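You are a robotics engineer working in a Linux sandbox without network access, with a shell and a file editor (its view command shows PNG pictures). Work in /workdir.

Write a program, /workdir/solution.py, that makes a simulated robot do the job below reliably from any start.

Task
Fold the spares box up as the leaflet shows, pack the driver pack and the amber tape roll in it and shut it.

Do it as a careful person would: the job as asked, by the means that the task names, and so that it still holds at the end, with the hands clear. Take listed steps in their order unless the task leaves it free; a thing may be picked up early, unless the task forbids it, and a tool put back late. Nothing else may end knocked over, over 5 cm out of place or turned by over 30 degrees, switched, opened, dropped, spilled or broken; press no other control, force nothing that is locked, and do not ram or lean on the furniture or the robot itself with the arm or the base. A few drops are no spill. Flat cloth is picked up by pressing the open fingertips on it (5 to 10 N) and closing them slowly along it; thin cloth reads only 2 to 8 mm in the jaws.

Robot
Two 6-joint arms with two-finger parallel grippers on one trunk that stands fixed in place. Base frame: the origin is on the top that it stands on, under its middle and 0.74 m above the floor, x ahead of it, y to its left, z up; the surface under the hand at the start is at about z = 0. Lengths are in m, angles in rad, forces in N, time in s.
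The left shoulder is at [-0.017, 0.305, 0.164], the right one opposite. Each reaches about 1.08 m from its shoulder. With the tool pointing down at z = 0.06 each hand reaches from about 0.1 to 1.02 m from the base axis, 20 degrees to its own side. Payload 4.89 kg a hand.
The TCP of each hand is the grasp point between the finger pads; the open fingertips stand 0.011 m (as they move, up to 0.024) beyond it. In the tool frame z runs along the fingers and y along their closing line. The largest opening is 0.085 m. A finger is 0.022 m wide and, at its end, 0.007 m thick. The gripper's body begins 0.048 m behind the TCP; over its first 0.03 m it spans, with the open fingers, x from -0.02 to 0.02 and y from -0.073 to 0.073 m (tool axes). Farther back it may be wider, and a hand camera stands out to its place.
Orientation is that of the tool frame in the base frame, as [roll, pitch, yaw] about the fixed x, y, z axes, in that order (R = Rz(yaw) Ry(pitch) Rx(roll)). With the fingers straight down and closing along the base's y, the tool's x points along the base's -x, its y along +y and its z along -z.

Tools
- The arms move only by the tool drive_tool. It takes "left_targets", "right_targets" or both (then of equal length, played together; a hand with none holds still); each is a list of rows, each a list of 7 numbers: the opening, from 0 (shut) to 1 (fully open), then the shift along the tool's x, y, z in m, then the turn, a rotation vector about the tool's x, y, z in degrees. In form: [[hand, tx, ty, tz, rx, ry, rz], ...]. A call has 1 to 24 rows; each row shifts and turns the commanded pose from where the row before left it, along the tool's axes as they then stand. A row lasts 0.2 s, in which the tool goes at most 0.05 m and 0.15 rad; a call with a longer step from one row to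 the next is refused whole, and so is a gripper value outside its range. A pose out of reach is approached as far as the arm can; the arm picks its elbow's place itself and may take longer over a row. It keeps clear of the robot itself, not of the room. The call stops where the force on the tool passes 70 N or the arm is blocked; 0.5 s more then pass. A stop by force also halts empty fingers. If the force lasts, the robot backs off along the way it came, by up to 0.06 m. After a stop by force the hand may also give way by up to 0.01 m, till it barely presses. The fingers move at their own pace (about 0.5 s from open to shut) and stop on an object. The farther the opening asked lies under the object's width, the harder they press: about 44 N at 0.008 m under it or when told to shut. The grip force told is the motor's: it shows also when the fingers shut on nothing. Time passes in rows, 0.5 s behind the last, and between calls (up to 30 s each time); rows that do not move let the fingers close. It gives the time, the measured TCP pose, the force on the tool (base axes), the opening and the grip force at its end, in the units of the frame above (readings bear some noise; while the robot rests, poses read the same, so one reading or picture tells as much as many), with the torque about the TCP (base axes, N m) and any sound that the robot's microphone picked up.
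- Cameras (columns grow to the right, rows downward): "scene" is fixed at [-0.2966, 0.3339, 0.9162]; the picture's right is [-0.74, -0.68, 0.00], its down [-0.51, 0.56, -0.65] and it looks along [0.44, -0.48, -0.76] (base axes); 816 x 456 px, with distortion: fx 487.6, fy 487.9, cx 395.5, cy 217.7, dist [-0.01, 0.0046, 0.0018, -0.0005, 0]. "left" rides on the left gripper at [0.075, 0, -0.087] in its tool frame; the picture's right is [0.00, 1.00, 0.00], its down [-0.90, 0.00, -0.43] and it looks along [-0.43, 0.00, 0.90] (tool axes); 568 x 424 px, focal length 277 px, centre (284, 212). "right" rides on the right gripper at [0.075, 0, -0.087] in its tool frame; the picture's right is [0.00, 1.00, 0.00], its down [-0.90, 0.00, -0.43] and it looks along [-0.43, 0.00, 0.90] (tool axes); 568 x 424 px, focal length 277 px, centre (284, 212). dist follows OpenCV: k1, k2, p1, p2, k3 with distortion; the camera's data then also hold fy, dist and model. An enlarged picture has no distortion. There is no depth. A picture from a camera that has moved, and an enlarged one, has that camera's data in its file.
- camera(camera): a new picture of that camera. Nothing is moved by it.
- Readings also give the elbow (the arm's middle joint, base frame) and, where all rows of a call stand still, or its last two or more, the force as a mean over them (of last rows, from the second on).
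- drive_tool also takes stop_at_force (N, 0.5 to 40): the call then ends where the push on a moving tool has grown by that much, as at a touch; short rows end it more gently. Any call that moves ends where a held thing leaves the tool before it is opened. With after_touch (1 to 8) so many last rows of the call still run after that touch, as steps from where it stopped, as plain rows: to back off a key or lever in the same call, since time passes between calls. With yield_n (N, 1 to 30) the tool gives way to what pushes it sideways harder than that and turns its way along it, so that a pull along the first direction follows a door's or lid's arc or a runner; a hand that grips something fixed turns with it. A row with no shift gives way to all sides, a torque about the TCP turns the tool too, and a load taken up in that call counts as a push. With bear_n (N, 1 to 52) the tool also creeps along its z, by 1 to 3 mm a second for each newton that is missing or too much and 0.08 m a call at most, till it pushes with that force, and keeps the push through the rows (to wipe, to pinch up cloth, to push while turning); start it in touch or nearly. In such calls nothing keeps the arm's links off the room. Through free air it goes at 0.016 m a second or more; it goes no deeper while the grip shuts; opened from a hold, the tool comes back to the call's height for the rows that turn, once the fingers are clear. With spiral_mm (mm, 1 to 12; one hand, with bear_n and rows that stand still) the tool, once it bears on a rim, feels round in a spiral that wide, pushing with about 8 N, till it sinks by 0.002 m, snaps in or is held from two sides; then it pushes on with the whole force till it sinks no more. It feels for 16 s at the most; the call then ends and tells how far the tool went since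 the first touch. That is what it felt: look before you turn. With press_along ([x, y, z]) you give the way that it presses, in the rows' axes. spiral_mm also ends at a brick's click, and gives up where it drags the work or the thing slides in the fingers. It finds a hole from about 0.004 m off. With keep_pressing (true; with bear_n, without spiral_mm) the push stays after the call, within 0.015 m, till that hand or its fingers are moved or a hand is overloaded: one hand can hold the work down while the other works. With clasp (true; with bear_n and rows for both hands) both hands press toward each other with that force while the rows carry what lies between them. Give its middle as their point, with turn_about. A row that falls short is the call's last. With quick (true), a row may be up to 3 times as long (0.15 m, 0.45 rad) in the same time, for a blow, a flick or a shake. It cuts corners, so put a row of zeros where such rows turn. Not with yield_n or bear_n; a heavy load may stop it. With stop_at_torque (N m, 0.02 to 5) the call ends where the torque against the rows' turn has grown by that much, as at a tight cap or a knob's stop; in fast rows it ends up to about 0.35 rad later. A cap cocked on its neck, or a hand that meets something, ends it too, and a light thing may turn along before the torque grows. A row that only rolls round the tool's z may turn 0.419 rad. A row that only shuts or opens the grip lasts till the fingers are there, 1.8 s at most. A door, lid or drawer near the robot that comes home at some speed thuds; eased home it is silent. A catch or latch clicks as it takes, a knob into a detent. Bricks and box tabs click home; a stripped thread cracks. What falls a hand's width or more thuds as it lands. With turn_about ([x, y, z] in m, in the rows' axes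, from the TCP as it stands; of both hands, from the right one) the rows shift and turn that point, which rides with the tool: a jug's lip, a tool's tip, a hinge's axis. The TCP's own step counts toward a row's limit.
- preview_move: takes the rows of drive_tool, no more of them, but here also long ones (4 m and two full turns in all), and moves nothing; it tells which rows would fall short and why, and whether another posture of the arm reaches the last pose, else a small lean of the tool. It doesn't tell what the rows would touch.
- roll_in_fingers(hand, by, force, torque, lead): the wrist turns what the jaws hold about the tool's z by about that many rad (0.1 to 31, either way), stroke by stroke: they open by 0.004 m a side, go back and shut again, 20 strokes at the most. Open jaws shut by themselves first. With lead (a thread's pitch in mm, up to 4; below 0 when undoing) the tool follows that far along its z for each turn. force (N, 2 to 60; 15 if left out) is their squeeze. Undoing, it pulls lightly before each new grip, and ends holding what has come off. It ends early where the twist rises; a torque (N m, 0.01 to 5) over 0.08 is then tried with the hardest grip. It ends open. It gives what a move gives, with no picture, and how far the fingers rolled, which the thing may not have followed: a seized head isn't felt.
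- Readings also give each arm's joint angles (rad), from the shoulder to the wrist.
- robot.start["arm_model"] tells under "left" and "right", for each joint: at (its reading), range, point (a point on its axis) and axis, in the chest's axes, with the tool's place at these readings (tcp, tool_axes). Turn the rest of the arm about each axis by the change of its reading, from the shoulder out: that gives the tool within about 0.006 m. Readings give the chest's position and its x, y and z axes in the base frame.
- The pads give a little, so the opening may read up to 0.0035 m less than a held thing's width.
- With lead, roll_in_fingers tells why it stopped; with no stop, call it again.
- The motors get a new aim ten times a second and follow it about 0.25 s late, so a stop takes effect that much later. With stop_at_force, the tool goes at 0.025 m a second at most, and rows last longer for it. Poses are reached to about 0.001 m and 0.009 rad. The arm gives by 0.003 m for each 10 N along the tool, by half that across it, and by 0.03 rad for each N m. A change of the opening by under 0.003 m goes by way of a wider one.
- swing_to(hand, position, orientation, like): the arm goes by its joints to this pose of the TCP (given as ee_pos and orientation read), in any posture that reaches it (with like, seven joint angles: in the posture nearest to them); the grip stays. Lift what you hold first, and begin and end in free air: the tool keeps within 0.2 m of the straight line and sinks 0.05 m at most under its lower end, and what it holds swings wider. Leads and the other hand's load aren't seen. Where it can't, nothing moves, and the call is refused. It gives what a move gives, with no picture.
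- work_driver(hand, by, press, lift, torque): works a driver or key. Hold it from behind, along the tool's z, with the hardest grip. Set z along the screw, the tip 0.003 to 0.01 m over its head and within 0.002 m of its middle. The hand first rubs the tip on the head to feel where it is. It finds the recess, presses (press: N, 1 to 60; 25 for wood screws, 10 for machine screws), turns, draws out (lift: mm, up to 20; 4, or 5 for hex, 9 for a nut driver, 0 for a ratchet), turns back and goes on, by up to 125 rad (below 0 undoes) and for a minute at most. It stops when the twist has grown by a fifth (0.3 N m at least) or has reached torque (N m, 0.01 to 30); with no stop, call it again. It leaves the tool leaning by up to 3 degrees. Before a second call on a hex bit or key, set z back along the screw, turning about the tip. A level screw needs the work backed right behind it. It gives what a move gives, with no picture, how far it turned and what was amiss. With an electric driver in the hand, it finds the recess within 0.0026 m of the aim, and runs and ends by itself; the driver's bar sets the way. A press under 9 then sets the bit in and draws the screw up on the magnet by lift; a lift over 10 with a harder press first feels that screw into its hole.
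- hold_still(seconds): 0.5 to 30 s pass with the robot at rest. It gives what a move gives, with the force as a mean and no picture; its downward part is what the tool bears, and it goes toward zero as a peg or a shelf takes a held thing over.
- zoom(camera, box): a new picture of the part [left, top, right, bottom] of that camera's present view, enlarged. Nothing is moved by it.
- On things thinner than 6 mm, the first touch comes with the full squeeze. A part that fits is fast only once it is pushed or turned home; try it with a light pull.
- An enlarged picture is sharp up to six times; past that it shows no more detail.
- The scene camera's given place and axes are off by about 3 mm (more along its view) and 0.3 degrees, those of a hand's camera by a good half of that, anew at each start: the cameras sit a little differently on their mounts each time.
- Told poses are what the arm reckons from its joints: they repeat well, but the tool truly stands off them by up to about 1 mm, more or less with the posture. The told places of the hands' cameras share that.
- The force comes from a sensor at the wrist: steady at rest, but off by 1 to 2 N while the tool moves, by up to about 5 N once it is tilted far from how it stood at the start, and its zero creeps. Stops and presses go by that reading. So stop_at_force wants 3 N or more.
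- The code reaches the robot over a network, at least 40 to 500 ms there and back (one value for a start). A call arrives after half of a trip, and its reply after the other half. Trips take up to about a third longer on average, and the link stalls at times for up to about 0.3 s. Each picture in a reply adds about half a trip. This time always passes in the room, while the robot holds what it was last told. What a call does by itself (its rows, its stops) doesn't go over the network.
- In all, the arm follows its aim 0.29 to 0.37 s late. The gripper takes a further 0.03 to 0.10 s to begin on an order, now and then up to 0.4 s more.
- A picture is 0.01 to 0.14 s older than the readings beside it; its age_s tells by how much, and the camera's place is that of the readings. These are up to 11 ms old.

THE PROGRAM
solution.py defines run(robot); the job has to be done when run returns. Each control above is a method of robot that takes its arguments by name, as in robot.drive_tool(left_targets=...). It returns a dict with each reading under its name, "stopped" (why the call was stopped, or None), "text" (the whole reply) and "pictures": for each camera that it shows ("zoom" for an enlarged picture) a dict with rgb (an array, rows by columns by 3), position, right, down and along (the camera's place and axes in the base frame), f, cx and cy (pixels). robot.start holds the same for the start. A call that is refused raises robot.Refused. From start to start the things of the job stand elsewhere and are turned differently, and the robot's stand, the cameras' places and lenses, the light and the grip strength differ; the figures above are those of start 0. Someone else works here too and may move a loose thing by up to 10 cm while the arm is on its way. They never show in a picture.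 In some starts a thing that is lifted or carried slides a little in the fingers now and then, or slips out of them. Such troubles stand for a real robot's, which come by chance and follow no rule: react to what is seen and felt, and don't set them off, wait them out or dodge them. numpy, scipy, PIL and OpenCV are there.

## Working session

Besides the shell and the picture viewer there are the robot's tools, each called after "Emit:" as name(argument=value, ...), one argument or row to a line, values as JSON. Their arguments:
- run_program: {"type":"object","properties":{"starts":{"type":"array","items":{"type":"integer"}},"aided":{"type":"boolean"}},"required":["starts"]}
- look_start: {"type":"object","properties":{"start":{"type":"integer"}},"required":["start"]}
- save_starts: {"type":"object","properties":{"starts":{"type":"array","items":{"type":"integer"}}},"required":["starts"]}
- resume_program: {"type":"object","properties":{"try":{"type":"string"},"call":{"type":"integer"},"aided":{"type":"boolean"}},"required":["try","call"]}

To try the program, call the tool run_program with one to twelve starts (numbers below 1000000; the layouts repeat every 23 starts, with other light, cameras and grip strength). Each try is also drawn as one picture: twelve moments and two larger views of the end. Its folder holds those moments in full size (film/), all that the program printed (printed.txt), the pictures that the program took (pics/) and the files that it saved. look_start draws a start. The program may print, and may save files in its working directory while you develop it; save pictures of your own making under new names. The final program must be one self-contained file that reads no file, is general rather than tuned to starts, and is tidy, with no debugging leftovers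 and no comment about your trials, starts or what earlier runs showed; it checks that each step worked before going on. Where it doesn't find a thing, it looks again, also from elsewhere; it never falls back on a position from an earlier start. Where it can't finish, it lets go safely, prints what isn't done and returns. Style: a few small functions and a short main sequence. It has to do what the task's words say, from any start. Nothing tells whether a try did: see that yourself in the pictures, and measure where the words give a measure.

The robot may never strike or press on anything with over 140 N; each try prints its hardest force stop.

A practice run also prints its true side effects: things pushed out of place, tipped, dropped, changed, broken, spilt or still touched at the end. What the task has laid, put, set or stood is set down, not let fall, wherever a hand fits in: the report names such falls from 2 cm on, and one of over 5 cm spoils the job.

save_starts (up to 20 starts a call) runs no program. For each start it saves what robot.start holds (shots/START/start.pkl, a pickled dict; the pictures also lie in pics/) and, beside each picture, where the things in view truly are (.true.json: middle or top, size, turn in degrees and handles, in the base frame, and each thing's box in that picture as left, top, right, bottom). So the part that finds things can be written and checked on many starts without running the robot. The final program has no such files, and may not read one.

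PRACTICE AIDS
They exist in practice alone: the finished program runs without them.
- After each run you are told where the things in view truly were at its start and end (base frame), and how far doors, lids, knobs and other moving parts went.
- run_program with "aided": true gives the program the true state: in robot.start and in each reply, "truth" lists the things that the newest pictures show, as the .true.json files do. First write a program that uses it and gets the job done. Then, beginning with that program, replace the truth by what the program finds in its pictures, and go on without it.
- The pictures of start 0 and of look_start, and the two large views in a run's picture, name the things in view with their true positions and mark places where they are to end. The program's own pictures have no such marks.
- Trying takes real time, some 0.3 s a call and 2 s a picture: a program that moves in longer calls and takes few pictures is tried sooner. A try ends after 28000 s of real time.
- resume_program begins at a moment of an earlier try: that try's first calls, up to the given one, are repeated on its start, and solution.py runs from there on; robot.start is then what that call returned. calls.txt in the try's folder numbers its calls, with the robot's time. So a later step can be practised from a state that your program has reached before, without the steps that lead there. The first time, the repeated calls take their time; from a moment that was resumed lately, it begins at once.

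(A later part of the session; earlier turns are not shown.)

```bash
cd /workdir && cat src/c_motion.py src/e_strokes.py
```

```text
# ---------------------------------------------------------------- clearance

LEAFLET_HALF, LEAFLET_TOP = 0.21, np.array([0.147, 0.265])     # from the middle of its lower edge
LEAFLET_DEEP = 0.195


def gaps(spheres, obstacles):
    """Least distance to the obstacles for each set (last but one axis) of spheres."""
    if not len(obstacles) or not spheres.size:
        return np.full(spheres.shape[:-2], 1.0)
    flat = spheres.reshape(-1, 4)
    apart = (cdist(flat[:, :3], obstacles[:, :3]) - obstacles[:, 3]).min(1) - flat[:, 3]
    return apart.reshape(spheres.shape[:-1]).min(-1)


def leaflet_gaps(spheres, leaflet):
    if leaflet is None:
        return np.full(spheres.shape[:-2], 1.0)
    x, y, z = np.moveaxis(local(leaflet, spheres[..., :3]), -1, 0)
    up = np.clip((y * LEAFLET_TOP[0] + z * LEAFLET_TOP[1]) / (LEAFLET_TOP @ LEAFLET_TOP), 0, 1)
    face = np.hypot(y - up * LEAFLET_TOP[0], z - up * LEAFLET_TOP[1])
    prop = np.hypot(np.maximum(y - LEAFLET_DEEP, 0), np.maximum(z - LEAFLET_TOP[1], 0))
    across = np.where(y * LEAFLET_TOP[1] > np.minimum(z, LEAFLET_TOP[1]) * LEAFLET_TOP[0], prop, face)
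    return (np.hypot(across, np.maximum(abs(x) - LEAFLET_HALF, 0)) - spheres[..., 3]).min(-1)


def room_gaps(spheres, leaflet):
    """Clearance of an arm from the mast, the leaflet, the table and its own trunk."""
    hand, trunk = spheres[..., HAND_LINKS, None, :], spheres[..., None, TRUNK_LINKS, :]
    own = (np.linalg.norm(hand[..., :3] - trunk[..., :3], axis=-1) - hand[..., 3] - trunk[..., 3]).min((-1, -2))
    moving = spheres[..., 5:, :]
    table = (moving[..., :-10, 2] - moving[..., :-10, 3]).min(-1)
    return np.minimum.reduce([own, table, gaps(moving, MAST), leaflet_gaps(moving, leaflet)])


def poses_spheres(hand, poses):
    """Spheres of the arm at each of these poses; None if one is out of reach."""
    q = joints_for(hand, np.array([p for p, _, _ in poses]), np.array([R for _, R, _ in poses]))
    if np.isnan(q).any() or (len(q) > 1 and abs(np.diff(q[:, 5])).max() > np.pi):
        return None
    return arm_spheres(hand, q, max(gap for _, _, gap in poses))


def hand_spheres(poses):
    """Spheres of the gripper alone at each of these poses."""
    grips = [gripper_spheres(gap) for _, _, gap in poses]
    return np.array([np.c_[p + grip[:, :3] @ R.T, grip[:, 3]] for (p, R, _), grip in zip(poses, grips)])


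def shifted(pose, by, gap=None):
    return pose[0] + by, pose[1], pose[2] if gap is None else gap


# ---------------------------------------------------------------- motion

class Rig:
    """The robot, its commanded poses (position, axes, opening) and what is known to be around it."""

    def __init__(self, robot):
        self.robot, self.reading = robot, robot.start
        self.aim = {hand: (*self.measured(hand), min(self.opening(hand), FULL_OPEN)) for hand in HANDS}
        self.leaflet = self.box = self.holder = None
        self.folds, self.items = {}, {}
        self.random = np.random.default_rng(0)

    def measured(self, hand):
        turned = Rotation.from_euler("xyz", self.reading[hand + "_orientation"])
        return np.array(self.reading[hand + "_ee_pos"]), turned.as_matrix()

    def opening(self, hand):
        return self.reading[hand + "_opening"]

    def force(self, hand):
        return np.array(self.reading[hand + "_contact_force"])

    def joints(self, hand):
        return np.delete(self.reading[hand + "_joint angles"], 2)

    def spheres(self, hand):
        return arm_spheres(hand, self.joints(hand), self.aim[hand][2])

    def drive(self, hand, path, step=0.045, swing=0.14):
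        """Takes the hand through the poses, at most `step` metres and `swing` rad a row."""
        todo = fine_steps([self.aim[hand]] + list(path), step, swing)
        for _ in range(len(todo) + 5):
            now = todo[:24]
            rows = [row_between(a, b) for a, b in zip([self.aim[hand]] + now, now)]
            self.reading = self.robot.drive_tool(**{hand + "_targets": rows})
            stop, mate_aim = self.reading["stopped"], self.aim[other(hand)]
            if not stop and "out of reach" not in self.reading["text"]:
                self.aim[hand], todo = now[-1], todo[24:]
                if not todo:
                    return
                continue
            for each in HANDS if stop else [hand]:
                self.aim[each] = (*self.measured(each), self.aim[each][2])
            if not stop or "left the tool" not in stop:
                break
            # Card that bends between the fingers counts as lost too; the callers check their grip.
            if self.holder == other(hand):
                self.drive(other(hand), [mate_aim], 0.005)
            reached = np.argmin([np.linalg.norm(p - self.aim[hand][0]) for p, _, _ in now])
            todo = fine_steps([self.aim[hand]] + todo[reached:], step, swing)
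        raise Failed(f"the {hand} arm was held up ({stop or 'out of reach'})")

    def wait(self, seconds):
        self.reading = self.robot.hold_still(seconds=seconds)

    def obstacles(self):
        things = [[[*pose[:2], 0.0, 0.045]] for pose in self.items.values()]
        return np.concatenate([np.zeros((0, 4)), *things] + ([box_spheres(self.box, self.folds)] if self.box is not None else []))

    def route(self, hand, goal):
        """Joint angles along a clear way to the goal, or None."""
        start, end = joints_for(hand, *self.aim[hand][:2]), joints_for(hand, *goal[:2])
        start = self.joints(hand) if np.isnan(start).any() else start
        if np.isnan(end).any():
            return None
        things, mate = self.obstacles(), self.spheres(other(hand))

        def clearance(q):
            spheres = arm_spheres(hand, q, goal[2])
            low = spheres[..., -10:, 2].min(-1) - 0.02
            return np.minimum.reduce([room_gaps(spheres, self.leaflet), gaps(spheres, mate),
                                      gaps(spheres[..., 20:, :], things), low])

        at_ends = clearance(np.array([start, end]))
        for stops in self.detours(hand, goal, start, end):
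            corners = np.array([start, *stops, end])
            if np.isnan(corners).any():
                continue
            q = np.concatenate([np.linspace(a, b, 2 + int(abs(b - a).max() / 0.05))[1:] for a, b in zip(corners, corners[1:])])
            need = np.minimum.reduce([np.full(len(q), 0.025)] + [
                gap - 0.003 + 0.03 * abs(q - edge).max(1) for gap, edge in zip(at_ends, (start, end))])
            if (clearance(q[::5]) >= need[::5]).all() and (clearance(q) >= need).all():
                return q
        return None

    def detours(self, hand, goal, start, end):
        yield []
        over = lambda pose, z: joints_for(hand, np.r_[pose[0][:2], max(z, pose[0][2])], pose[1])
        for z in (0.13, 0.18, 0.25, 0.33):
            yield [over(self.aim[hand], z), over(goal, z)]
        for spread in np.linspace(0.1, 0.7, 200):
            z = self.random.uniform(0.1, 0.35)
            a, b = over(self.aim[hand], z), over(goal, z)
            a, b = np.where(np.isnan(a), start, a), np.where(np.isnan(b), end, b)
            middle = (a + b) / 2 + spread * self.random.normal(size=6) * [1, 0.7, 0.7, 0, 0, 0]
            middle[3] = middle[1] + middle[2]
            middle = np.clip(middle, JOINT_LOW, JOINT_HIGH)
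            yield [a, np.r_[middle[:5], a[5]], np.r_[middle[:5], b[5]], b]

    def travel(self, hand, goal):
        """Goes to the goal through free air."""
        q = self.route(hand, goal)
        if q is None:
            raise Failed(f"the {hand} arm has no clear way")
        tcp, axes = skeleton(hand, q)[5:]
        self.drive(hand, thinned([self.aim[hand]] + [(p, R, goal[2]) for p, R in zip(tcp, axes)]))
        if np.linalg.norm(self.measured(hand)[0] - goal[0]) > 0.0025:
            self.aim[hand] = (*self.measured(hand), goal[2])
            self.drive(hand, [goal])


def angle_between(a, b):
    return Rotation.from_matrix(a[1].T @ b[1]).as_rotvec()


def row_between(a, b):
    row = [np.clip(b[2] / FULL_OPEN, 0, 1), *a[1].T @ (b[0] - a[0]), *np.degrees(angle_between(a, b))]
    return [float(value) for value in row]


def fine_steps(path, step, swing):
    steps = []
    for a, b in zip(path, path[1:]):
        spin = angle_between(a, b)
        count = int(np.ceil(max(np.linalg.norm(b[0] - a[0]) / step, np.linalg.norm(spin) / swing, 1)))
        for share in np.arange(1, count + 1) / count:
            steps.append((a[0] + share * (b[0] - a[0]), a[1] @ Rotation.from_rotvec(share * spin).as_matrix(), b[2]))
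    return steps


def thinned(path):
    """Leaves out the poses that one row can skip."""
    kept = [path[0]]
    for pose, following in zip(path[1:], path[2:]):
        if np.linalg.norm(following[0] - kept[-1][0]) > 0.045 or np.linalg.norm(angle_between(kept[-1], following)) > 0.14:
            kept.append(pose)
    return kept[1:] + [path[-1]]


# ---------------------------------------------------------------- strokes
# A stroke is a list of legs (poses in the blank's frame, metres a row); a leg without poses is a
# pause in seconds. Each function lists the ways to do its job, for the planner to choose from.

HOVER, WALL_TOP, FRONT_FACE = 0.085, 0.0539, -0.0832
SETTING_TIME = 12


def touch_pose(point, R, push, gap=0.0):
    """The pose that puts the fingertips' foremost corner or edge along `push` at the point."""
    ahead = R.T @ push
    ahead = np.where(abs(ahead) > 0.05, np.sign(ahead), 0)
    corner = [ahead[0] * FINGER_WIDE / 2, ahead[1] * (gap / 2 + FINGER_THICK), tip_depth(gap)]
    return np.asarray(point) - R @ corner, R, gap


def tip_pose(point, R, gap=0.0):
    """The pose that has the point between the fingertips."""
    return np.asarray(point) - tip_depth(gap) * R[:, 2], R, gap


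def above(pose, height=HOVER):
    return shifted(pose, max(height + tip_depth(pose[2]) - pose[0][2], 0) * Z)


def arc(crease, way, radius, degrees):
    return crease + radius * (np.cos(np.radians(degrees)) * way + np.sin(np.radians(degrees)) * Z)


def sprung(degrees):
    """About where a crease comes to rest after it was folded this far."""
    return max(0.6 * (degrees - 15), 0)


def press_stroke(pose, depth=0.01):
    """Stands the shut fingers on the card and bears on it; the last two legs let go."""
    near, clear = shifted(pose, 0.01 * Z), shifted(pose, 0.01 * Z - 0.08 * pose[1][:, 2])
    return [([clear, near], 0.04), ([shifted(pose, -depth * Z)], 0.004), ([near], 0.004), ([clear], 0.04)]


def hold_strokes(spots, *shapes):
    """Ways to hold the blank down at one of these spots, clear of the panels in these shapes."""
    raised = np.concatenate([box_spheres((0, 0, 0), folds, 0.009) for folds in shapes])
    leans = [(0, 0)] + [(22, toward) for toward in range(0, 360, 45)]
    for (x, y), (lean, toward), yaw in itertools.product(spots, leans, range(0, 360, 90)):
        stroke = press_stroke(touch_pose([x, y, CARD], down(toward + yaw, lean, toward), -Z))
        if gaps(hand_spheres(fine_steps(stroke[0][0][:1] + stroke[1][0], 0.02, 1)[:-1]), raised).min() > 0.005:
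            yield stroke


def pry_legs(crease, way, length, R, upto):
    """Pushes on a flat panel's edge and takes it up by friction, so that it stays off the table."""
    at = lambda point: touch_pose(point - 0.0008 * Z, R, -way)
    outside = at(crease + (length + 0.006) * way)
    rise = [at(arc(crease, way, length - 0.007, a)) for a in np.linspace(0, upto, 7)]
    return [([above(outside), shifted(outside, 0.008 * Z)], 0.04), ([outside, outside, rise[0]] + rise, 0.005),
            ([at(crease + (length + 0.006) * way + 0.8 * length * Z)], 0.012)]


def carry_legs(crease, way, length, R, start, upto):
    """Catches a panel that stands at about `start` by its edge and takes it over to `upto`."""
    def at(a):
        face = CARD / 2 * (np.sin(np.radians(a)) * way - np.cos(np.radians(a)) * Z)
        tip = arc(crease, way, length - 0.002, a) - 0.01 * Z if a < 90 else arc(crease, way, length - 0.012, a)
        return touch_pose(np.maximum(tip + face, [-1, -1, 0.003]), R, -way)

    outside = touch_pose(crease + (length + 0.006) * way + 0.003 * Z, R, -way)
    over = [at(a) for a in np.linspace(start, upto, 2 + int((upto - start) / 12))]
    back = [shifted(at(a), 0.004 * way) for a in np.linspace(upto - 20, sprung(upto) - 8, 4)]
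    return [([outside], 0.03), (over + over[-1:], 0.01), (back + [above(shifted(back[-1], 0.008 * way))], 0.03)]


def fold_strokes(name, folds, upto, pause):
    """Ways to overbend a side wall, a wing or the flap."""
    _, crease, way, outline = PANELS[name]
    length = ((outline - crease) @ way).max()
    for along, flip in itertools.product((-0.02, 0.02), (0, 180)):
        R, at = down(np.degrees(np.arctan2(way[1], way[0])) + flip), crease + along * abs(np.cross(way, Z))
        catch, over, back = carry_legs(at, way, length, R, 22, upto)
        begin = pry_legs(at, way, length, R, 55) if folds.get(name, 0) < 15 else [([above(catch[0][0])], 0.04)]
        yield begin + [catch, over, ([], pause), back]


def ear_strokes(name, folds, upto):
    """Ways to overbend an ear round the end of its raised side wall."""
    _, crease, way, _ = PANELS[name]
    corners = np.array([[x * 0.011, y * 0.012, z] for x in (-1, 1) for y in (-1, 1) for z in (-0.006, -0.022)])
    for yaw in range(0, 360, 45):
        R, path = down(yaw), []
        for a in [-18, *np.linspace(5, upto, 12), upto - 35, sprung(upto) + 10, sprung(upto) - 20]:
            frame, shift = panel_frame(name, {**folds, name: a})
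            outward = -frame[:, 2]
            spot = frame @ (crease + 0.036 * way) + shift
            depth = CARD / 2 - (corners @ R.T @ outward).min()
            level = outward * [1, 1, 0]
            path.append(tip_pose(spot + depth * level / (level @ level), R))
        yield [([above(path[0]), path[0]], 0.04), (path[1:-3], 0.016), ([], SETTING_TIME),
               (path[-3:] + [above(path[-1])], 0.04)]


def on_inner(front, rim, inner, radius, yaw, lean=0, gap=0.0):
    """The pose with the inward finger on the inner wall's back, this far from its crease.
    With gap None the other finger is at the front wall."""
    frame, shift = panel_frame("inner", {"front": front, "rim": rim, "inner": inner})
    tilt = turn(X, lean)
    profile = np.array([[0, 0, 0], [0, FINGER_THICK, 0], [0, 0.0125, 0.007]]) @ tilt.T
    pad = frame @ (PANELS["inner"][1] - radius * Y - CARD / 2 * Z) + shift - profile[np.argmax(profile @ frame[:, 2])]
    gap = (pad[1] - FRONT_FACE + 0.002) / tilt[1, 1] if gap is None else gap
    return tip_pose(pad - gap / 2 * tilt[:, 1], down(yaw, lean, -90), gap)


def hook_strokes():
    """Ways to raise the front wall and bend its top inward at both creases."""
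    crease = PANELS["front"][1]
    for yaw in (0, 180):
        R = down(yaw)
        bend = [on_inner(*at, yaw) for at in [(90, 0, 0, 0.022), (90, 20, 10, 0.022), (90, 40, 10, 0.024),
                                              (88, 60, 10, 0.03), (85, 80, 12, 0.036)]]
        press = [[on_inner(*at, yaw)] for at in [(80, 92, 20, 0.038), (75, 92, 35, 0.038), (70, 92, 50, 0.038)]]
        back = [on_inner(*at, yaw) for at in [(70, 80, 30, 0.038), (55, 60, 25, 0.04), (35, 40, 20, 0.04)]]
        yield (pry_legs(crease, -Y, 0.1058, R, 45) + carry_legs(crease, -Y, 0.1058, R, 15, 80)[:2]
               + [([p], 0.008) for p in bend] + [(p, 0.006) for p in press] + [(back + [shifted(back[-1], 0.03 * Z)], 0.02)])


def tuck_strokes():
    """Ways to roll the inner wall over, pinch it to the front wall and press its tabs home."""
    for yaw in (0, 180):
        R = down(yaw)
        jaw = lambda gap, z=0.006: tip_pose([0, FRONT_FACE + gap / 2, z], R, gap)
        raise_up = [on_inner(*at, 0.04, yaw, 30, 0.055) for at in [(30, 30, 25), (45, 35, 27), (60, 40, 30), (75, 43, 32), (85, 50, 35)]]
        roll = [on_inner(90, rim, inner, radius, yaw, lean, None) for rim, inner, radius, lean in
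                [(55, 40, 0.036, 30), (65, 45, 0.036, 30), (70, 52, 0.036, 28), (70, 60, 0.04, 15)]]
        shut, loose = shifted(jaw(0.01), 0, 0.0), shifted(jaw(0.01), 0, 0.03)
        rim = tip_pose([0, -0.076, WALL_TOP], R)
        yield [([shifted(raise_up[0], 0.04 * Z)] + raise_up, 0.012), (roll + [jaw(0.04, 0.02)], 0.008),
               ([jaw(gap) for gap in np.linspace(0.04, 0.01, 7)] + [shut, shut], 0.005),
               ([loose, loose, above(loose, 0.07), above(shut, 0.07)], 0.03),
               ([shifted(rim, 0.004 * Z), shifted(rim, -0.014 * Z), shifted(rim, -0.014 * Z)], 0.004),
               ([shifted(rim, 0.004 * Z)], 0.004), ([above(rim)], 0.04)]


def loosen_strokes():
    """Ways to lift the lid by a wing, so that the back wall's crease gives before the lid's."""
    for side, yaw, lean in itertools.product((1, -1), (90, 270), (0, 20)):
        def at(back, gap):
            frame, shift = panel_frame("back", {"back": back})
            p, R, _ = tip_pose([side * 0.0818, 0.225, 0.02], down(yaw, lean, 90))
            return frame @ p + shift, frame @ R, gap
        yield [([above(at(0, 0.028)), at(0, 0.028)], 0.04), ([at(a, 0.0) for a in (0, *range(0, 43, 6))], 0.03),
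               ([at(42, 0.028), shifted(at(42, 0.028), 0.04 * Z)], 0.03)]


def lid_strokes():
    """Ways for the hand at the back to raise the back wall and push the lid down, in stages."""
    R = down(90, 25, 90)
    behind = lambda y, z, lean: touch_pose([0, y, z], down(90, lean, 90), -Y)

    def push(*angles):
        frames = [panel_frame("lid", {"back": 89, "lid": a}) for a in angles]
        return [touch_pose(frame @ (PANELS["lid"][1] + (0.07 if a < 62 else 0.05) * Y - CARD / 2 * Z) + shift, R,
                           -Y if a < 62 else Y - Z) for a, (frame, shift) in zip(angles, frames)]

    for lean in (0, -15):
        rise = [behind(*at) for at in [(0.315, 0.04, lean), (0.285, 0.04, lean), (0.26, 0.08, lean), (0.24, 0.105, lean / 2),
                                       (0.2, 0.135, 0), (0.15, 0.15, 5), (0.115, 0.13, 25), (0.0835, 0.122, 25)]]
        yield [([above(rise[0], 0.13), rise[0]], 0.04), (rise, 0.016), (push(10, 20, 30, 40, 50, 57), 0.01),
               (push(65), 0.005), (push(73, 83), 0.004), (push(89), 0.004), (push(65, 30), 0.02)]


def guide_strokes():
    """Ways for the hand at the front to hold the tray, and then to steer the flap in."""
    R, upright = down(-90, 22, -90), down(-90, 8, -90)
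    hold = press_stroke(shifted(tip_pose([0, FRONT_FACE, WALL_TOP], R), 0.004 * R[:, 0]), 0.009)
    guide = lambda *spots: [touch_pose([0, y, z], upright, Y) for y, z in spots]
    yield hold[:3] + [(guide((-0.11, 0.085)), 0.012),
                      (guide((-0.088, 0.085), (-0.078, 0.078), (-0.069, 0.07), (-0.069, 0.06)), 0.005),
                      (guide((-0.09, 0.062), (-0.11, 0.11)), 0.012)]


def home_strokes():
    """Ways to press the lid flush with the walls."""
    for yaw in range(0, 360, 90):
        yield press_stroke(tip_pose([0, -0.05, WALL_TOP], down(yaw)), 0.001)


def handle_strokes(folds):
    """Ways to pinch an upright wall, to slide the box by it."""
    walls = [([side * 0.0863, y, 0.025], 90) for side, name in ((-1, "side-"), (1, "side+"))
             if 70 < folds.get(name, 0) < 110 for y in (-0.04, 0.04)]
    if folds.get("inner", 0) > 80:
        walls.append(([0, -0.0783, 0.025], 0))
    for (spot, yaw), flip, lean in itertools.product(walls, (0, 180), (0, 25, -25)):
        shut = tip_pose(spot, down(yaw + flip, lean, yaw))
        loose = shifted(shut, 0, 0.04)
        if lean * spot[1] <= 0:
            yield [([above(loose), loose], 0.04), ([shut, shifted(shut, 0.001 * Z)], 0.01), ([shut, loose, above(loose)], 0.04)]
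```

```bash
cd /workdir && cat src/f_plan.py dev/simplan.py dev/dbg.py dev/zz.py dev/b dev/l dev/lay.py
```

```text
# ---------------------------------------------------------------- planning

# step -> (how far its panel is overbent, where it then rests)
BENDS = {"side": (162, 88), "front ear": (155, 90), "back ear": (155, 90), "wing": (162, 93), "flap": (134, 68)}
LOCKED = {"side-": 89.3, "side+": 89.3, "front ear-": 90, "front ear+": 90, "front": 89.5, "rim": 90, "inner": 89}
SHUT = {"back": 89, "lid": 91, "flap": 90}
STAGES = [["side-", "side+"], ["front ear-", "front ear+", "back ear-", "back ear+"], ["hook"], ["tuck"],
          ["wing-", "wing+", "flap"], ["loosen"], ["shut"]]
ROOMY, TIGHT = 0.024, 0.014
WORK_AREA = np.array([0.56, 0.6])


def in_base(box, poses):
    spin = turn(Z, box[2])
    return [(spin @ p + [box[0], box[1], 0.0], spin @ R, gap) for p, R, gap in poses]


def after(step, folds):
    """The shape that a step is to leave."""
    if step.rstrip("+-") in BENDS:
        return {**folds, step: BENDS[step.rstrip("+-")][1]}
    return {**folds, **{"hook": {"front": 48, "rim": 50, "inner": 25}, "tuck": LOCKED, "loosen": {"back": 10},
                        "shut": SHUT, "home": SHUT}[step]}


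def ways_to(step, folds, more=0.0):
    """The strokes for the working hand and those for the helping hand."""
    kind, side = step.rstrip("+-"), 1 if step.endswith("+") else -1
    if kind == "shut":
        return list(lid_strokes()), list(guide_strokes())
    if kind in ("hook", "tuck", "loosen"):
        strokes = {"hook": hook_strokes, "tuck": tuck_strokes, "loosen": loosen_strokes}[kind]()
        spots = [(0, -0.01)] if kind == "loosen" else [(0, 0.045), (0, 0.115)]
        return list(strokes), list(hold_strokes(spots, folds))
    upto = min(BENDS[kind][0] + more, 172)
    end = -1 if kind == "front ear" else 1
    spots = {"side": [(-side * 0.05, -0.025), (-side * 0.05, 0.025)], "flap": [(0, 0.15), (0, 0.12)],
             "wing": [(-side * 0.045, 0.18), (-side * 0.045, 0.25)]}.get(kind, [(-side * 0.03, -end * 0.04), (0, -end * 0.115)])
    strokes = ear_strokes(step, folds, upto) if "ear" in kind else fold_strokes(step, folds, upto, 0.5 if kind == "flap" else SETTING_TIME)
    return list(strokes), list(hold_strokes(spots, folds, {**folds, step: upto}))


class Choice:
    """Strokes to choose from, with their key poses stacked for checking them all at once."""

    def __init__(self, strokes):
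        self.strokes = strokes
        keys = [key_poses(stroke) for stroke in strokes]
        count = max(map(len, keys), default=0)
        keys = [poses + poses[-1:] * (count - len(poses)) for poses in keys]
        self.places, self.axes = (np.array([[pose[i] for pose in poses] for poses in keys]) for i in (0, 1))
        self.gap = max((pose[2] for poses in keys for pose in poses), default=0.0)

    def check(self, hand, box, leaflet):
        """Of the strokes in reach: their numbers, first joint angles, spheres and clearance."""
        q = joints_for(hand, place(box, self.places), turn(Z, box[2]) @ self.axes)
        usable = np.flatnonzero(abs(q[..., 5] - q[:, :1, 5]).max(1) < np.pi)
        spheres = arm_spheres(hand, q[usable], self.gap)
        return usable, q[usable, 0], spheres, room_gaps(spheres, leaflet).min(-1)


def key_poses(stroke):
    """The poses of a stroke that differ enough to be checked each."""
    keys = []
    for pose in (pose for leg, _ in stroke for pose in leg):
        ends = np.r_[pose[0], pose[0] - TOOL * pose[1][:, 2]]
        if all(np.linalg.norm(ends - kept) > 0.04 for kept, _ in keys):
            keys.append((ends, pose))
    return [pose for _, pose in keys]


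def pair_up(rig, box, works, helps, enough=None):
    """The clearest pairing of a working and a helping stroke: (clearance, working hand, its stroke, the other's).
    With `enough`, the first one that is so clear."""
    best, best_score = (-1.0, None, None, None), -1.0
    for hand in HANDS:
        numbers, starts, spheres, clear = works.check(hand, box, rig.leaflet)
        if not (clear >= (enough or TIGHT)).any():
            continue
        mates, mate_starts, mate_spheres, mate_clear = helps.check(other(hand), box, rig.leaflet)
        mate_effort = abs(mate_starts - rig.joints(other(hand))).sum(1)
        for i in np.flatnonzero(clear >= (enough or TIGHT)):
            cost = 0.0012 * (mate_effort + abs(starts[i] - rig.joints(hand)).sum())
            limit = np.minimum(mate_clear, min(clear[i], ROOMY))
            hopeful = np.flatnonzero((limit >= (enough or TIGHT)) & (limit - cost > best_score))
            for pose in spheres[i, ::-1]:
                limit[hopeful] = np.minimum(limit[hopeful], gaps(mate_spheres[hopeful, :, 13:], pose[13:]).min(-1))
                hopeful = hopeful[limit[hopeful] >= (enough or TIGHT)]
            for j in hopeful:
                if limit[j] - cost[j] > best_score:
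                    best, best_score = (limit[j], hand, works.strokes[numbers[i]], helps.strokes[mates[j]]), limit[j] - cost[j]
            if enough and best[1]:
                return best
    return best


def rehearsal():
    """For each step: the strokes of both hands and the card that stands or sweeps above the table."""
    folds, steps = {}, {}
    for stage in STAGES:
        for step in stage:
            shape = folds
            for sibling in stage:
                shape = shape if sibling == step else after(sibling, shape)
            moving = {"hook": "front", "tuck": "front", "loosen": "back", "shut": "back"}.get(step, step)
            swept = [box_spheres((0, 0, 0), {**shape, moving: a}, 0.03, 0.003) for a in (10, 45, 90)]
            steps[step] = (*map(Choice, ways_to(step, shape)), np.concatenate(swept))
        folds = after(step, shape)
    return steps


def moved(box, spheres):
    return np.c_[place(box, spheres[:, :3]), spheres[:, 3]]


def card_room(rig, box, card):
    """How clear the card's spheres are of the leaflet, the robot's feet and the table's edge, with the box here."""
    card = moved(box, card)
    return min(rig.from_edge(box[None]).min() - 0.05, gaps(card[card[:, 2] > CARD], FEET),
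               leaflet_gaps(card, rig.leaflet), (WORK_AREA - abs(card[:, :2])).min())


def step_fits(rig, box, step, enough):
    works, helps, swept = rig.steps[step]
    pressed = PANELS["lid" if step.rstrip("+-") in ("wing", "flap") else "floor"][3]
    return (rig.from_edge(place(box, pressed)).min() > enough - TIGHT and card_room(rig, box, swept) > enough - 0.006
            and pair_up(rig, box, works, helps, enough)[1] is not None)


def steps_that_fit(rig, box, stages):
    """How many of the steps to come can be done with the box here."""
    count = 0
    for stage in stages:
        fit = sum(step_fits(rig, box, step, ROOMY) for step in stage)
        count += fit
        if fit < len(stage):
            break
    return count


def slides(rig, stages, turning):
    """Ways (lists of places) along which the box could slide, those to the most useful places first."""
    card, weight = box_spheres((0, 0, 0), rig.folds, 0.04, 0), np.array([1, 1, 0.003])
    places, rooms, parents = rig.box[None], [min(card_room(rig, rig.box, card), TIGHT)], [0]
    for _ in range(2500 if turning else 700):
        wish = rig.random.uniform([0.08, -0.3, rig.box[2] - 90 * turning], [0.42, 0.3, rig.box[2] + 90 * turning])
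        apart = np.linalg.norm((places - wish) * weight, axis=1)
        near = apart.argmin()
        new = places[near] + (wish - places[near]) * min(0.02 / apart[near], 1)
        room = min(card_room(rig, new, card), TIGHT)
        if room >= rooms[near]:
            places, rooms, parents = np.vstack([places, new]), rooms + [room], parents + [near]
    effort, found = np.linalg.norm((places - rig.box) * weight, axis=1), []
    for i in np.argsort(effort * rig.random.uniform(0.02, 1, len(places))):
        count = steps_that_fit(rig, places[i], stages)
        found += [(count - 5 * effort[i], i)] if count else []
        if len(found) == 100:
            break
    for _, i in sorted(found, reverse=True):
        way = [i]
        while way[0]:
            way.insert(0, parents[way[0]])
        yield straightened(places[way], weight, lambda box: card_room(rig, box, card) >= TIGHT)


def straightened(way, weight, is_clear):
    """The way with its detours cut, in even steps."""
    result, i = [way[0]], 0
    while i < len(way) - 1:
        for j in range(len(way) - 1, i, -1):
            leg = np.linspace(way[i], way[j], 2 + int(np.linalg.norm((way[j] - way[i]) * weight) / 0.02))[1:]
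            if j == i + 1 or all(map(is_clear, leg)):
                break
        result, i = result + list(leg), j
    return np.array(result)


def solo(rig, strokes, way):
    """The hand and stroke that stay clearest with the box at each place of the way: (clearance, hand, stroke)."""
    choice, options = Choice(strokes), []
    for hand in HANDS:
        clear, joints = np.full((len(way), len(strokes)), -1.0), np.zeros((len(way), len(strokes), 6))
        for row, angles, box in zip(clear, joints, way):
            usable, q, _, room = choice.check(hand, box, rig.leaflet)
            row[usable], angles[usable] = room, q
        clear = np.where(abs(np.diff(joints[..., 5], axis=0)).max(0, initial=0) < 2, clear.min(0), -1.0)
        score = np.minimum(clear, 0.04) - 0.002 * abs(joints[0] - rig.joints(hand)).sum(1)
        options.append((score.max(), clear[score.argmax()], hand, strokes[score.argmax()]))
    return max(options, key=lambda option: option[0])[1:]
from lay import *
import time, multiprocessing as mp
np.set_printoptions(precision=2,suppress=True,linewidth=200)
ST=rehearsal()
class R0:
    steps=ST
    def joints(self,h): return np.array([0.14,-0.56,2.0,1.45,1.57,0.14])
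    def from_edge(self,p): return np.minimum(self.edge-p[:,0],p[:,0]+0.1)
    @property
    def outline(self):
        if getattr(self,'_k',None)!=str(self.folds): self._k=str(self.folds); self._o=box_spheres((0,0,0),self.folds,0.05,0)
        return self._o
def sim(k):
    l=layout(k); rig=R0(); rig.leaflet=l['leaflet']; rig.box=l['box']; rig.folds={}; rig.random=np.random.default_rng(0); rig.edge={1:0.29,6:0.39}.get(k,0.7)
    stages=[list(s) for s in STAGES]; out=f'{k}: {rig.box}'; t=time.time(); ex=[]
    while stages:
        step=next((s for s in stages[0] if step_fits(rig,rig.box,s,0.016)),None)
        if step:
            rig.folds=after(step,rig.folds); stages[0].remove(step); out+=' .'
            if not stages[0]: stages.pop(0)
            continue
        hs=list(handle_strokes(rig.folds)); plan=None
        S=[]
        for way in slides(rig,stages,bool(hs)):
            S.append(1); g=way[-1]
            c,*plan=solo(rig,hs or list(hold_strokes([(0,0),(0.05,0),(-0.05,0),(0,-0.05),(0,0.05),(0,0.2)],{})),way)
            if c>TIGHT: break
            plan=None
        if not plan: out+=f' FAIL {stages[0]} {len(S)}'; break
        rig.box=g; out+=f' {plan[0][0]}{len(S)}{g}'; ex.append((g,[(255,0,0),(0,160,0),(200,0,200),(0,0,0)][len(ex)%4]))
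    print(out,round(time.time()-t),flush=True)
    return draw(l,k,ex)
if __name__=='__main__':
    with mp.Pool(2) as p: sheet(p.map(sim,[int(a) for a in sys.argv[1:]] or range(23),1),5)


# ---- development aids
import builtins, time, pickle
from PIL import Image
np.set_printoptions(precision=4, suppress=True, linewidth=200)
def print(*a):
    with open('log.txt', 'a') as f: builtins.print(*a, file=f)
TRUTH = {}
NAMES = {'side-':'left side','side+':'right side','front ear-':'left front ear','front ear+':'right front ear','back ear-':'left back ear','back ear+':'right back ear','front':'front wall','rim':'wall top','inner':'inner wall','back':'back wall','lid':'lid','wing-':'left lid wing','wing+':'right lid wing','flap':'lid flap'}
SHORT = dict(zip(NAMES,'S- S+ FE- FE+ BE- BE+ FR RIM IN BK LID W- W+ FL'.split()))
def note(rep):
    for t in TRUTH.values(): t['old']=1
    for t in rep.get('truth') or []: TRUTH[t['name']] = dict(t)
    return rep
def true_folds():
    return {k: TRUTH['spares box '+n]['now'] for k, n in NAMES.items() if 'spares box '+n in TRUTH}
def true_box():
    t = TRUTH['spares box']; return np.array([*t['centre'][:2], t['yaw']])
def true_leaflet():
    t = TRUTH.get('box leaflet')
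    return None if t is None else np.array([*place((*t['centre'][:2], t['yaw']), [0, -0.0965, 0])[:2], t['yaw']])
LASTF={}
def peek(rig, cam, tag='', save=None, full=False):
    rep = note(rig.robot.camera(camera=cam))
    if save: Image.fromarray(rep['pictures'][cam]['rgb']).save(save + '.png')
    if 'spares box' in TRUTH:
        f=true_folds()
        print(f'   <{tag}>', *true_box(), TRUTH['spares box']['tilt'] or '', ' '.join(f"{SHORT[k]}={v:.0f}{'?' if TRUTH['spares box '+NAMES[k]].get('old') else ''}" for k, v in f.items() if full or abs(v-LASTF.get(k,0)) > 0.9))
        LASTF.update({k:v for k,v in f.items() if full or abs(v-LASTF.get(k,0))>0.9})
    return rep['pictures'][cam]
def closeup(rig, name, pt=(0,0,0.03), size=0.16):
    p=rig.robot.start['pictures'].get('scene') or rig.robot.camera(camera='scene')['pictures']['scene']
    d=place(rig.box,pt)-np.array(p['position']); z=d@p['along']; u=p['cx']+p['f']*(d@p['right'])/z; v=p['cy']+p['f']*(d@p['down'])/z; r=p['f']*size/z
    rep=note(rig.robot.zoom(camera='scene',box=[int(max(0,u-1.3*r)),int(max(0,v-r*.75)),int(min(815,u+1.3*r)),int(min(455,v+r*.75))]))
    Image.fromarray(rep['pictures']['zoom']['rgb']).save(name+'.png')
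def show(rig, tag='', hands=HANDS):
    out = f"[{tag}] t={rig.reading['t']:.0f}"
    Q = turn(Z, -rig.box[2]) if rig.box is not None else np.eye(3); f = lambda v: ','.join(f'{x:.1f}' for x in v)
    for h in hands:
        out += f" {h[0].upper()} e={f(Q @ (rig.measured(h)[0] - rig.aim[h][0]) * 1000)} F={f(Q @ rig.force(h))}"
    extra=[l for l in rig.reading['text'].split('\n') if not l.startswith(('left_','right_','t:','chest','left joints','right joints'))]
    print(out, *extra)
RIGS=[]
_run=run
def run(robot):
    import traceback
    try: _run(robot)
    except Exception as e:
        print(traceback.format_exc()[-900:]); r=robot.hold_still(seconds=0.5)
        rig=RIGS[-1]; print(rig.reading['text'])
        for h in HANDS: print(h,'aim',rig.aim[h][0],joints_for(h,*rig.aim[h][:2]))
#!/bin/bash
cd /workdir; cat src/*.py dev/dbg.py $(for x in "$@"; do echo dev/$x.py; done) > solution.py; python3 -m py_compile solution.py
#!/bin/bash
# show log of the newest run(s)
n=${1:-1}
for d in $(ls -d /workdir/runs/* | sort -t/ -k4 -n | tail -$n); do echo "## $d"; cat $d/log.txt; done
import sys,json,glob,pickle; sys.path.insert(0,'/workdir')
import numpy as np, cv2
src=''.join(open(f).read() for f in sorted(glob.glob('/workdir/src/*.py'))); exec(compile(src,'src','exec'))
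def layout(k):
    T={}
    for f in glob.glob(f'/workdir/shots/{k}/pics/*.true.json'):
        for t in json.load(open(f))['things']: T[t['name']]=t
    g=lambda n: None if n not in T else np.array([*T[n]['centre'][:2],T[n]['yaw']],float)
    L=g('box leaflet')
    return dict(box=g('spares box'),pack=g('driver pack'),roll=g('amber tape roll'),leaflet=None if L is None else np.array([*place(L,[0,-0.0965,0])[:2],L[2]]),T=T)
S=230
def px(p): return np.round(np.c_[(0.75-np.atleast_2d(p)[:,1])*S,(0.75-np.atleast_2d(p)[:,0])*S]).astype(np.int32)
def draw(l,k='',extra=()):
    im=np.full((int(1.15*S),int(1.5*S),3),255,np.uint8)
    if l['box'] is not None:
        for n in PANELS: cv2.fillPoly(im,[px(place(l['box'],PANELS[n][3]))],(90,140,190) if n!='floor' else (50,100,150))
    for b,c in extra:
        for n in PANELS: cv2.polylines(im,[px(place(b,PANELS[n][3]))],True,c)
    for c,r in (((0.06,0.42),0.075),((0.06,-0.42),0.075),((0,0),0.05)): cv2.circle(im,tuple(px(np.array(c))[0].tolist()),int(r*S),(80,80,80),1)
    if l['leaflet'] is not None: cv2.polylines(im,[px(place(l['leaflet'],[[-.21,0,0],[.21,0,0],[.21,.195,0],[-.21,.195,0]]))],True,(0,0,255))
    if l['pack'] is not None: cv2.fillPoly(im,[px(place(l['pack'],[[-.036,-.023,0],[.036,-.023,0],[.036,.023,0],[-.036,.023,0]]))],(128,128,0))
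    if l['roll'] is not None: cv2.circle(im,tuple(px(l['roll'][:2])[0].tolist()),int(.027*S),(0,140,255),-1)
    cv2.putText(im,str(k),(5,20),0,0.6,(0,0,0)); im[0]=0; im[:,0]=0
    return im
def sheet(ims,c=6):
    ims=list(ims)+[np.zeros_like(ims[0])]*(-len(ims)%c)
    cv2.imwrite('/workdir/tmp/a.png',np.vstack([np.hstack(ims[i:i+c]) for i in range(0,len(ims),c)]))
if __name__=='__main__':
    sheet([draw(layout(k),k) for k in range(23)],5)
```

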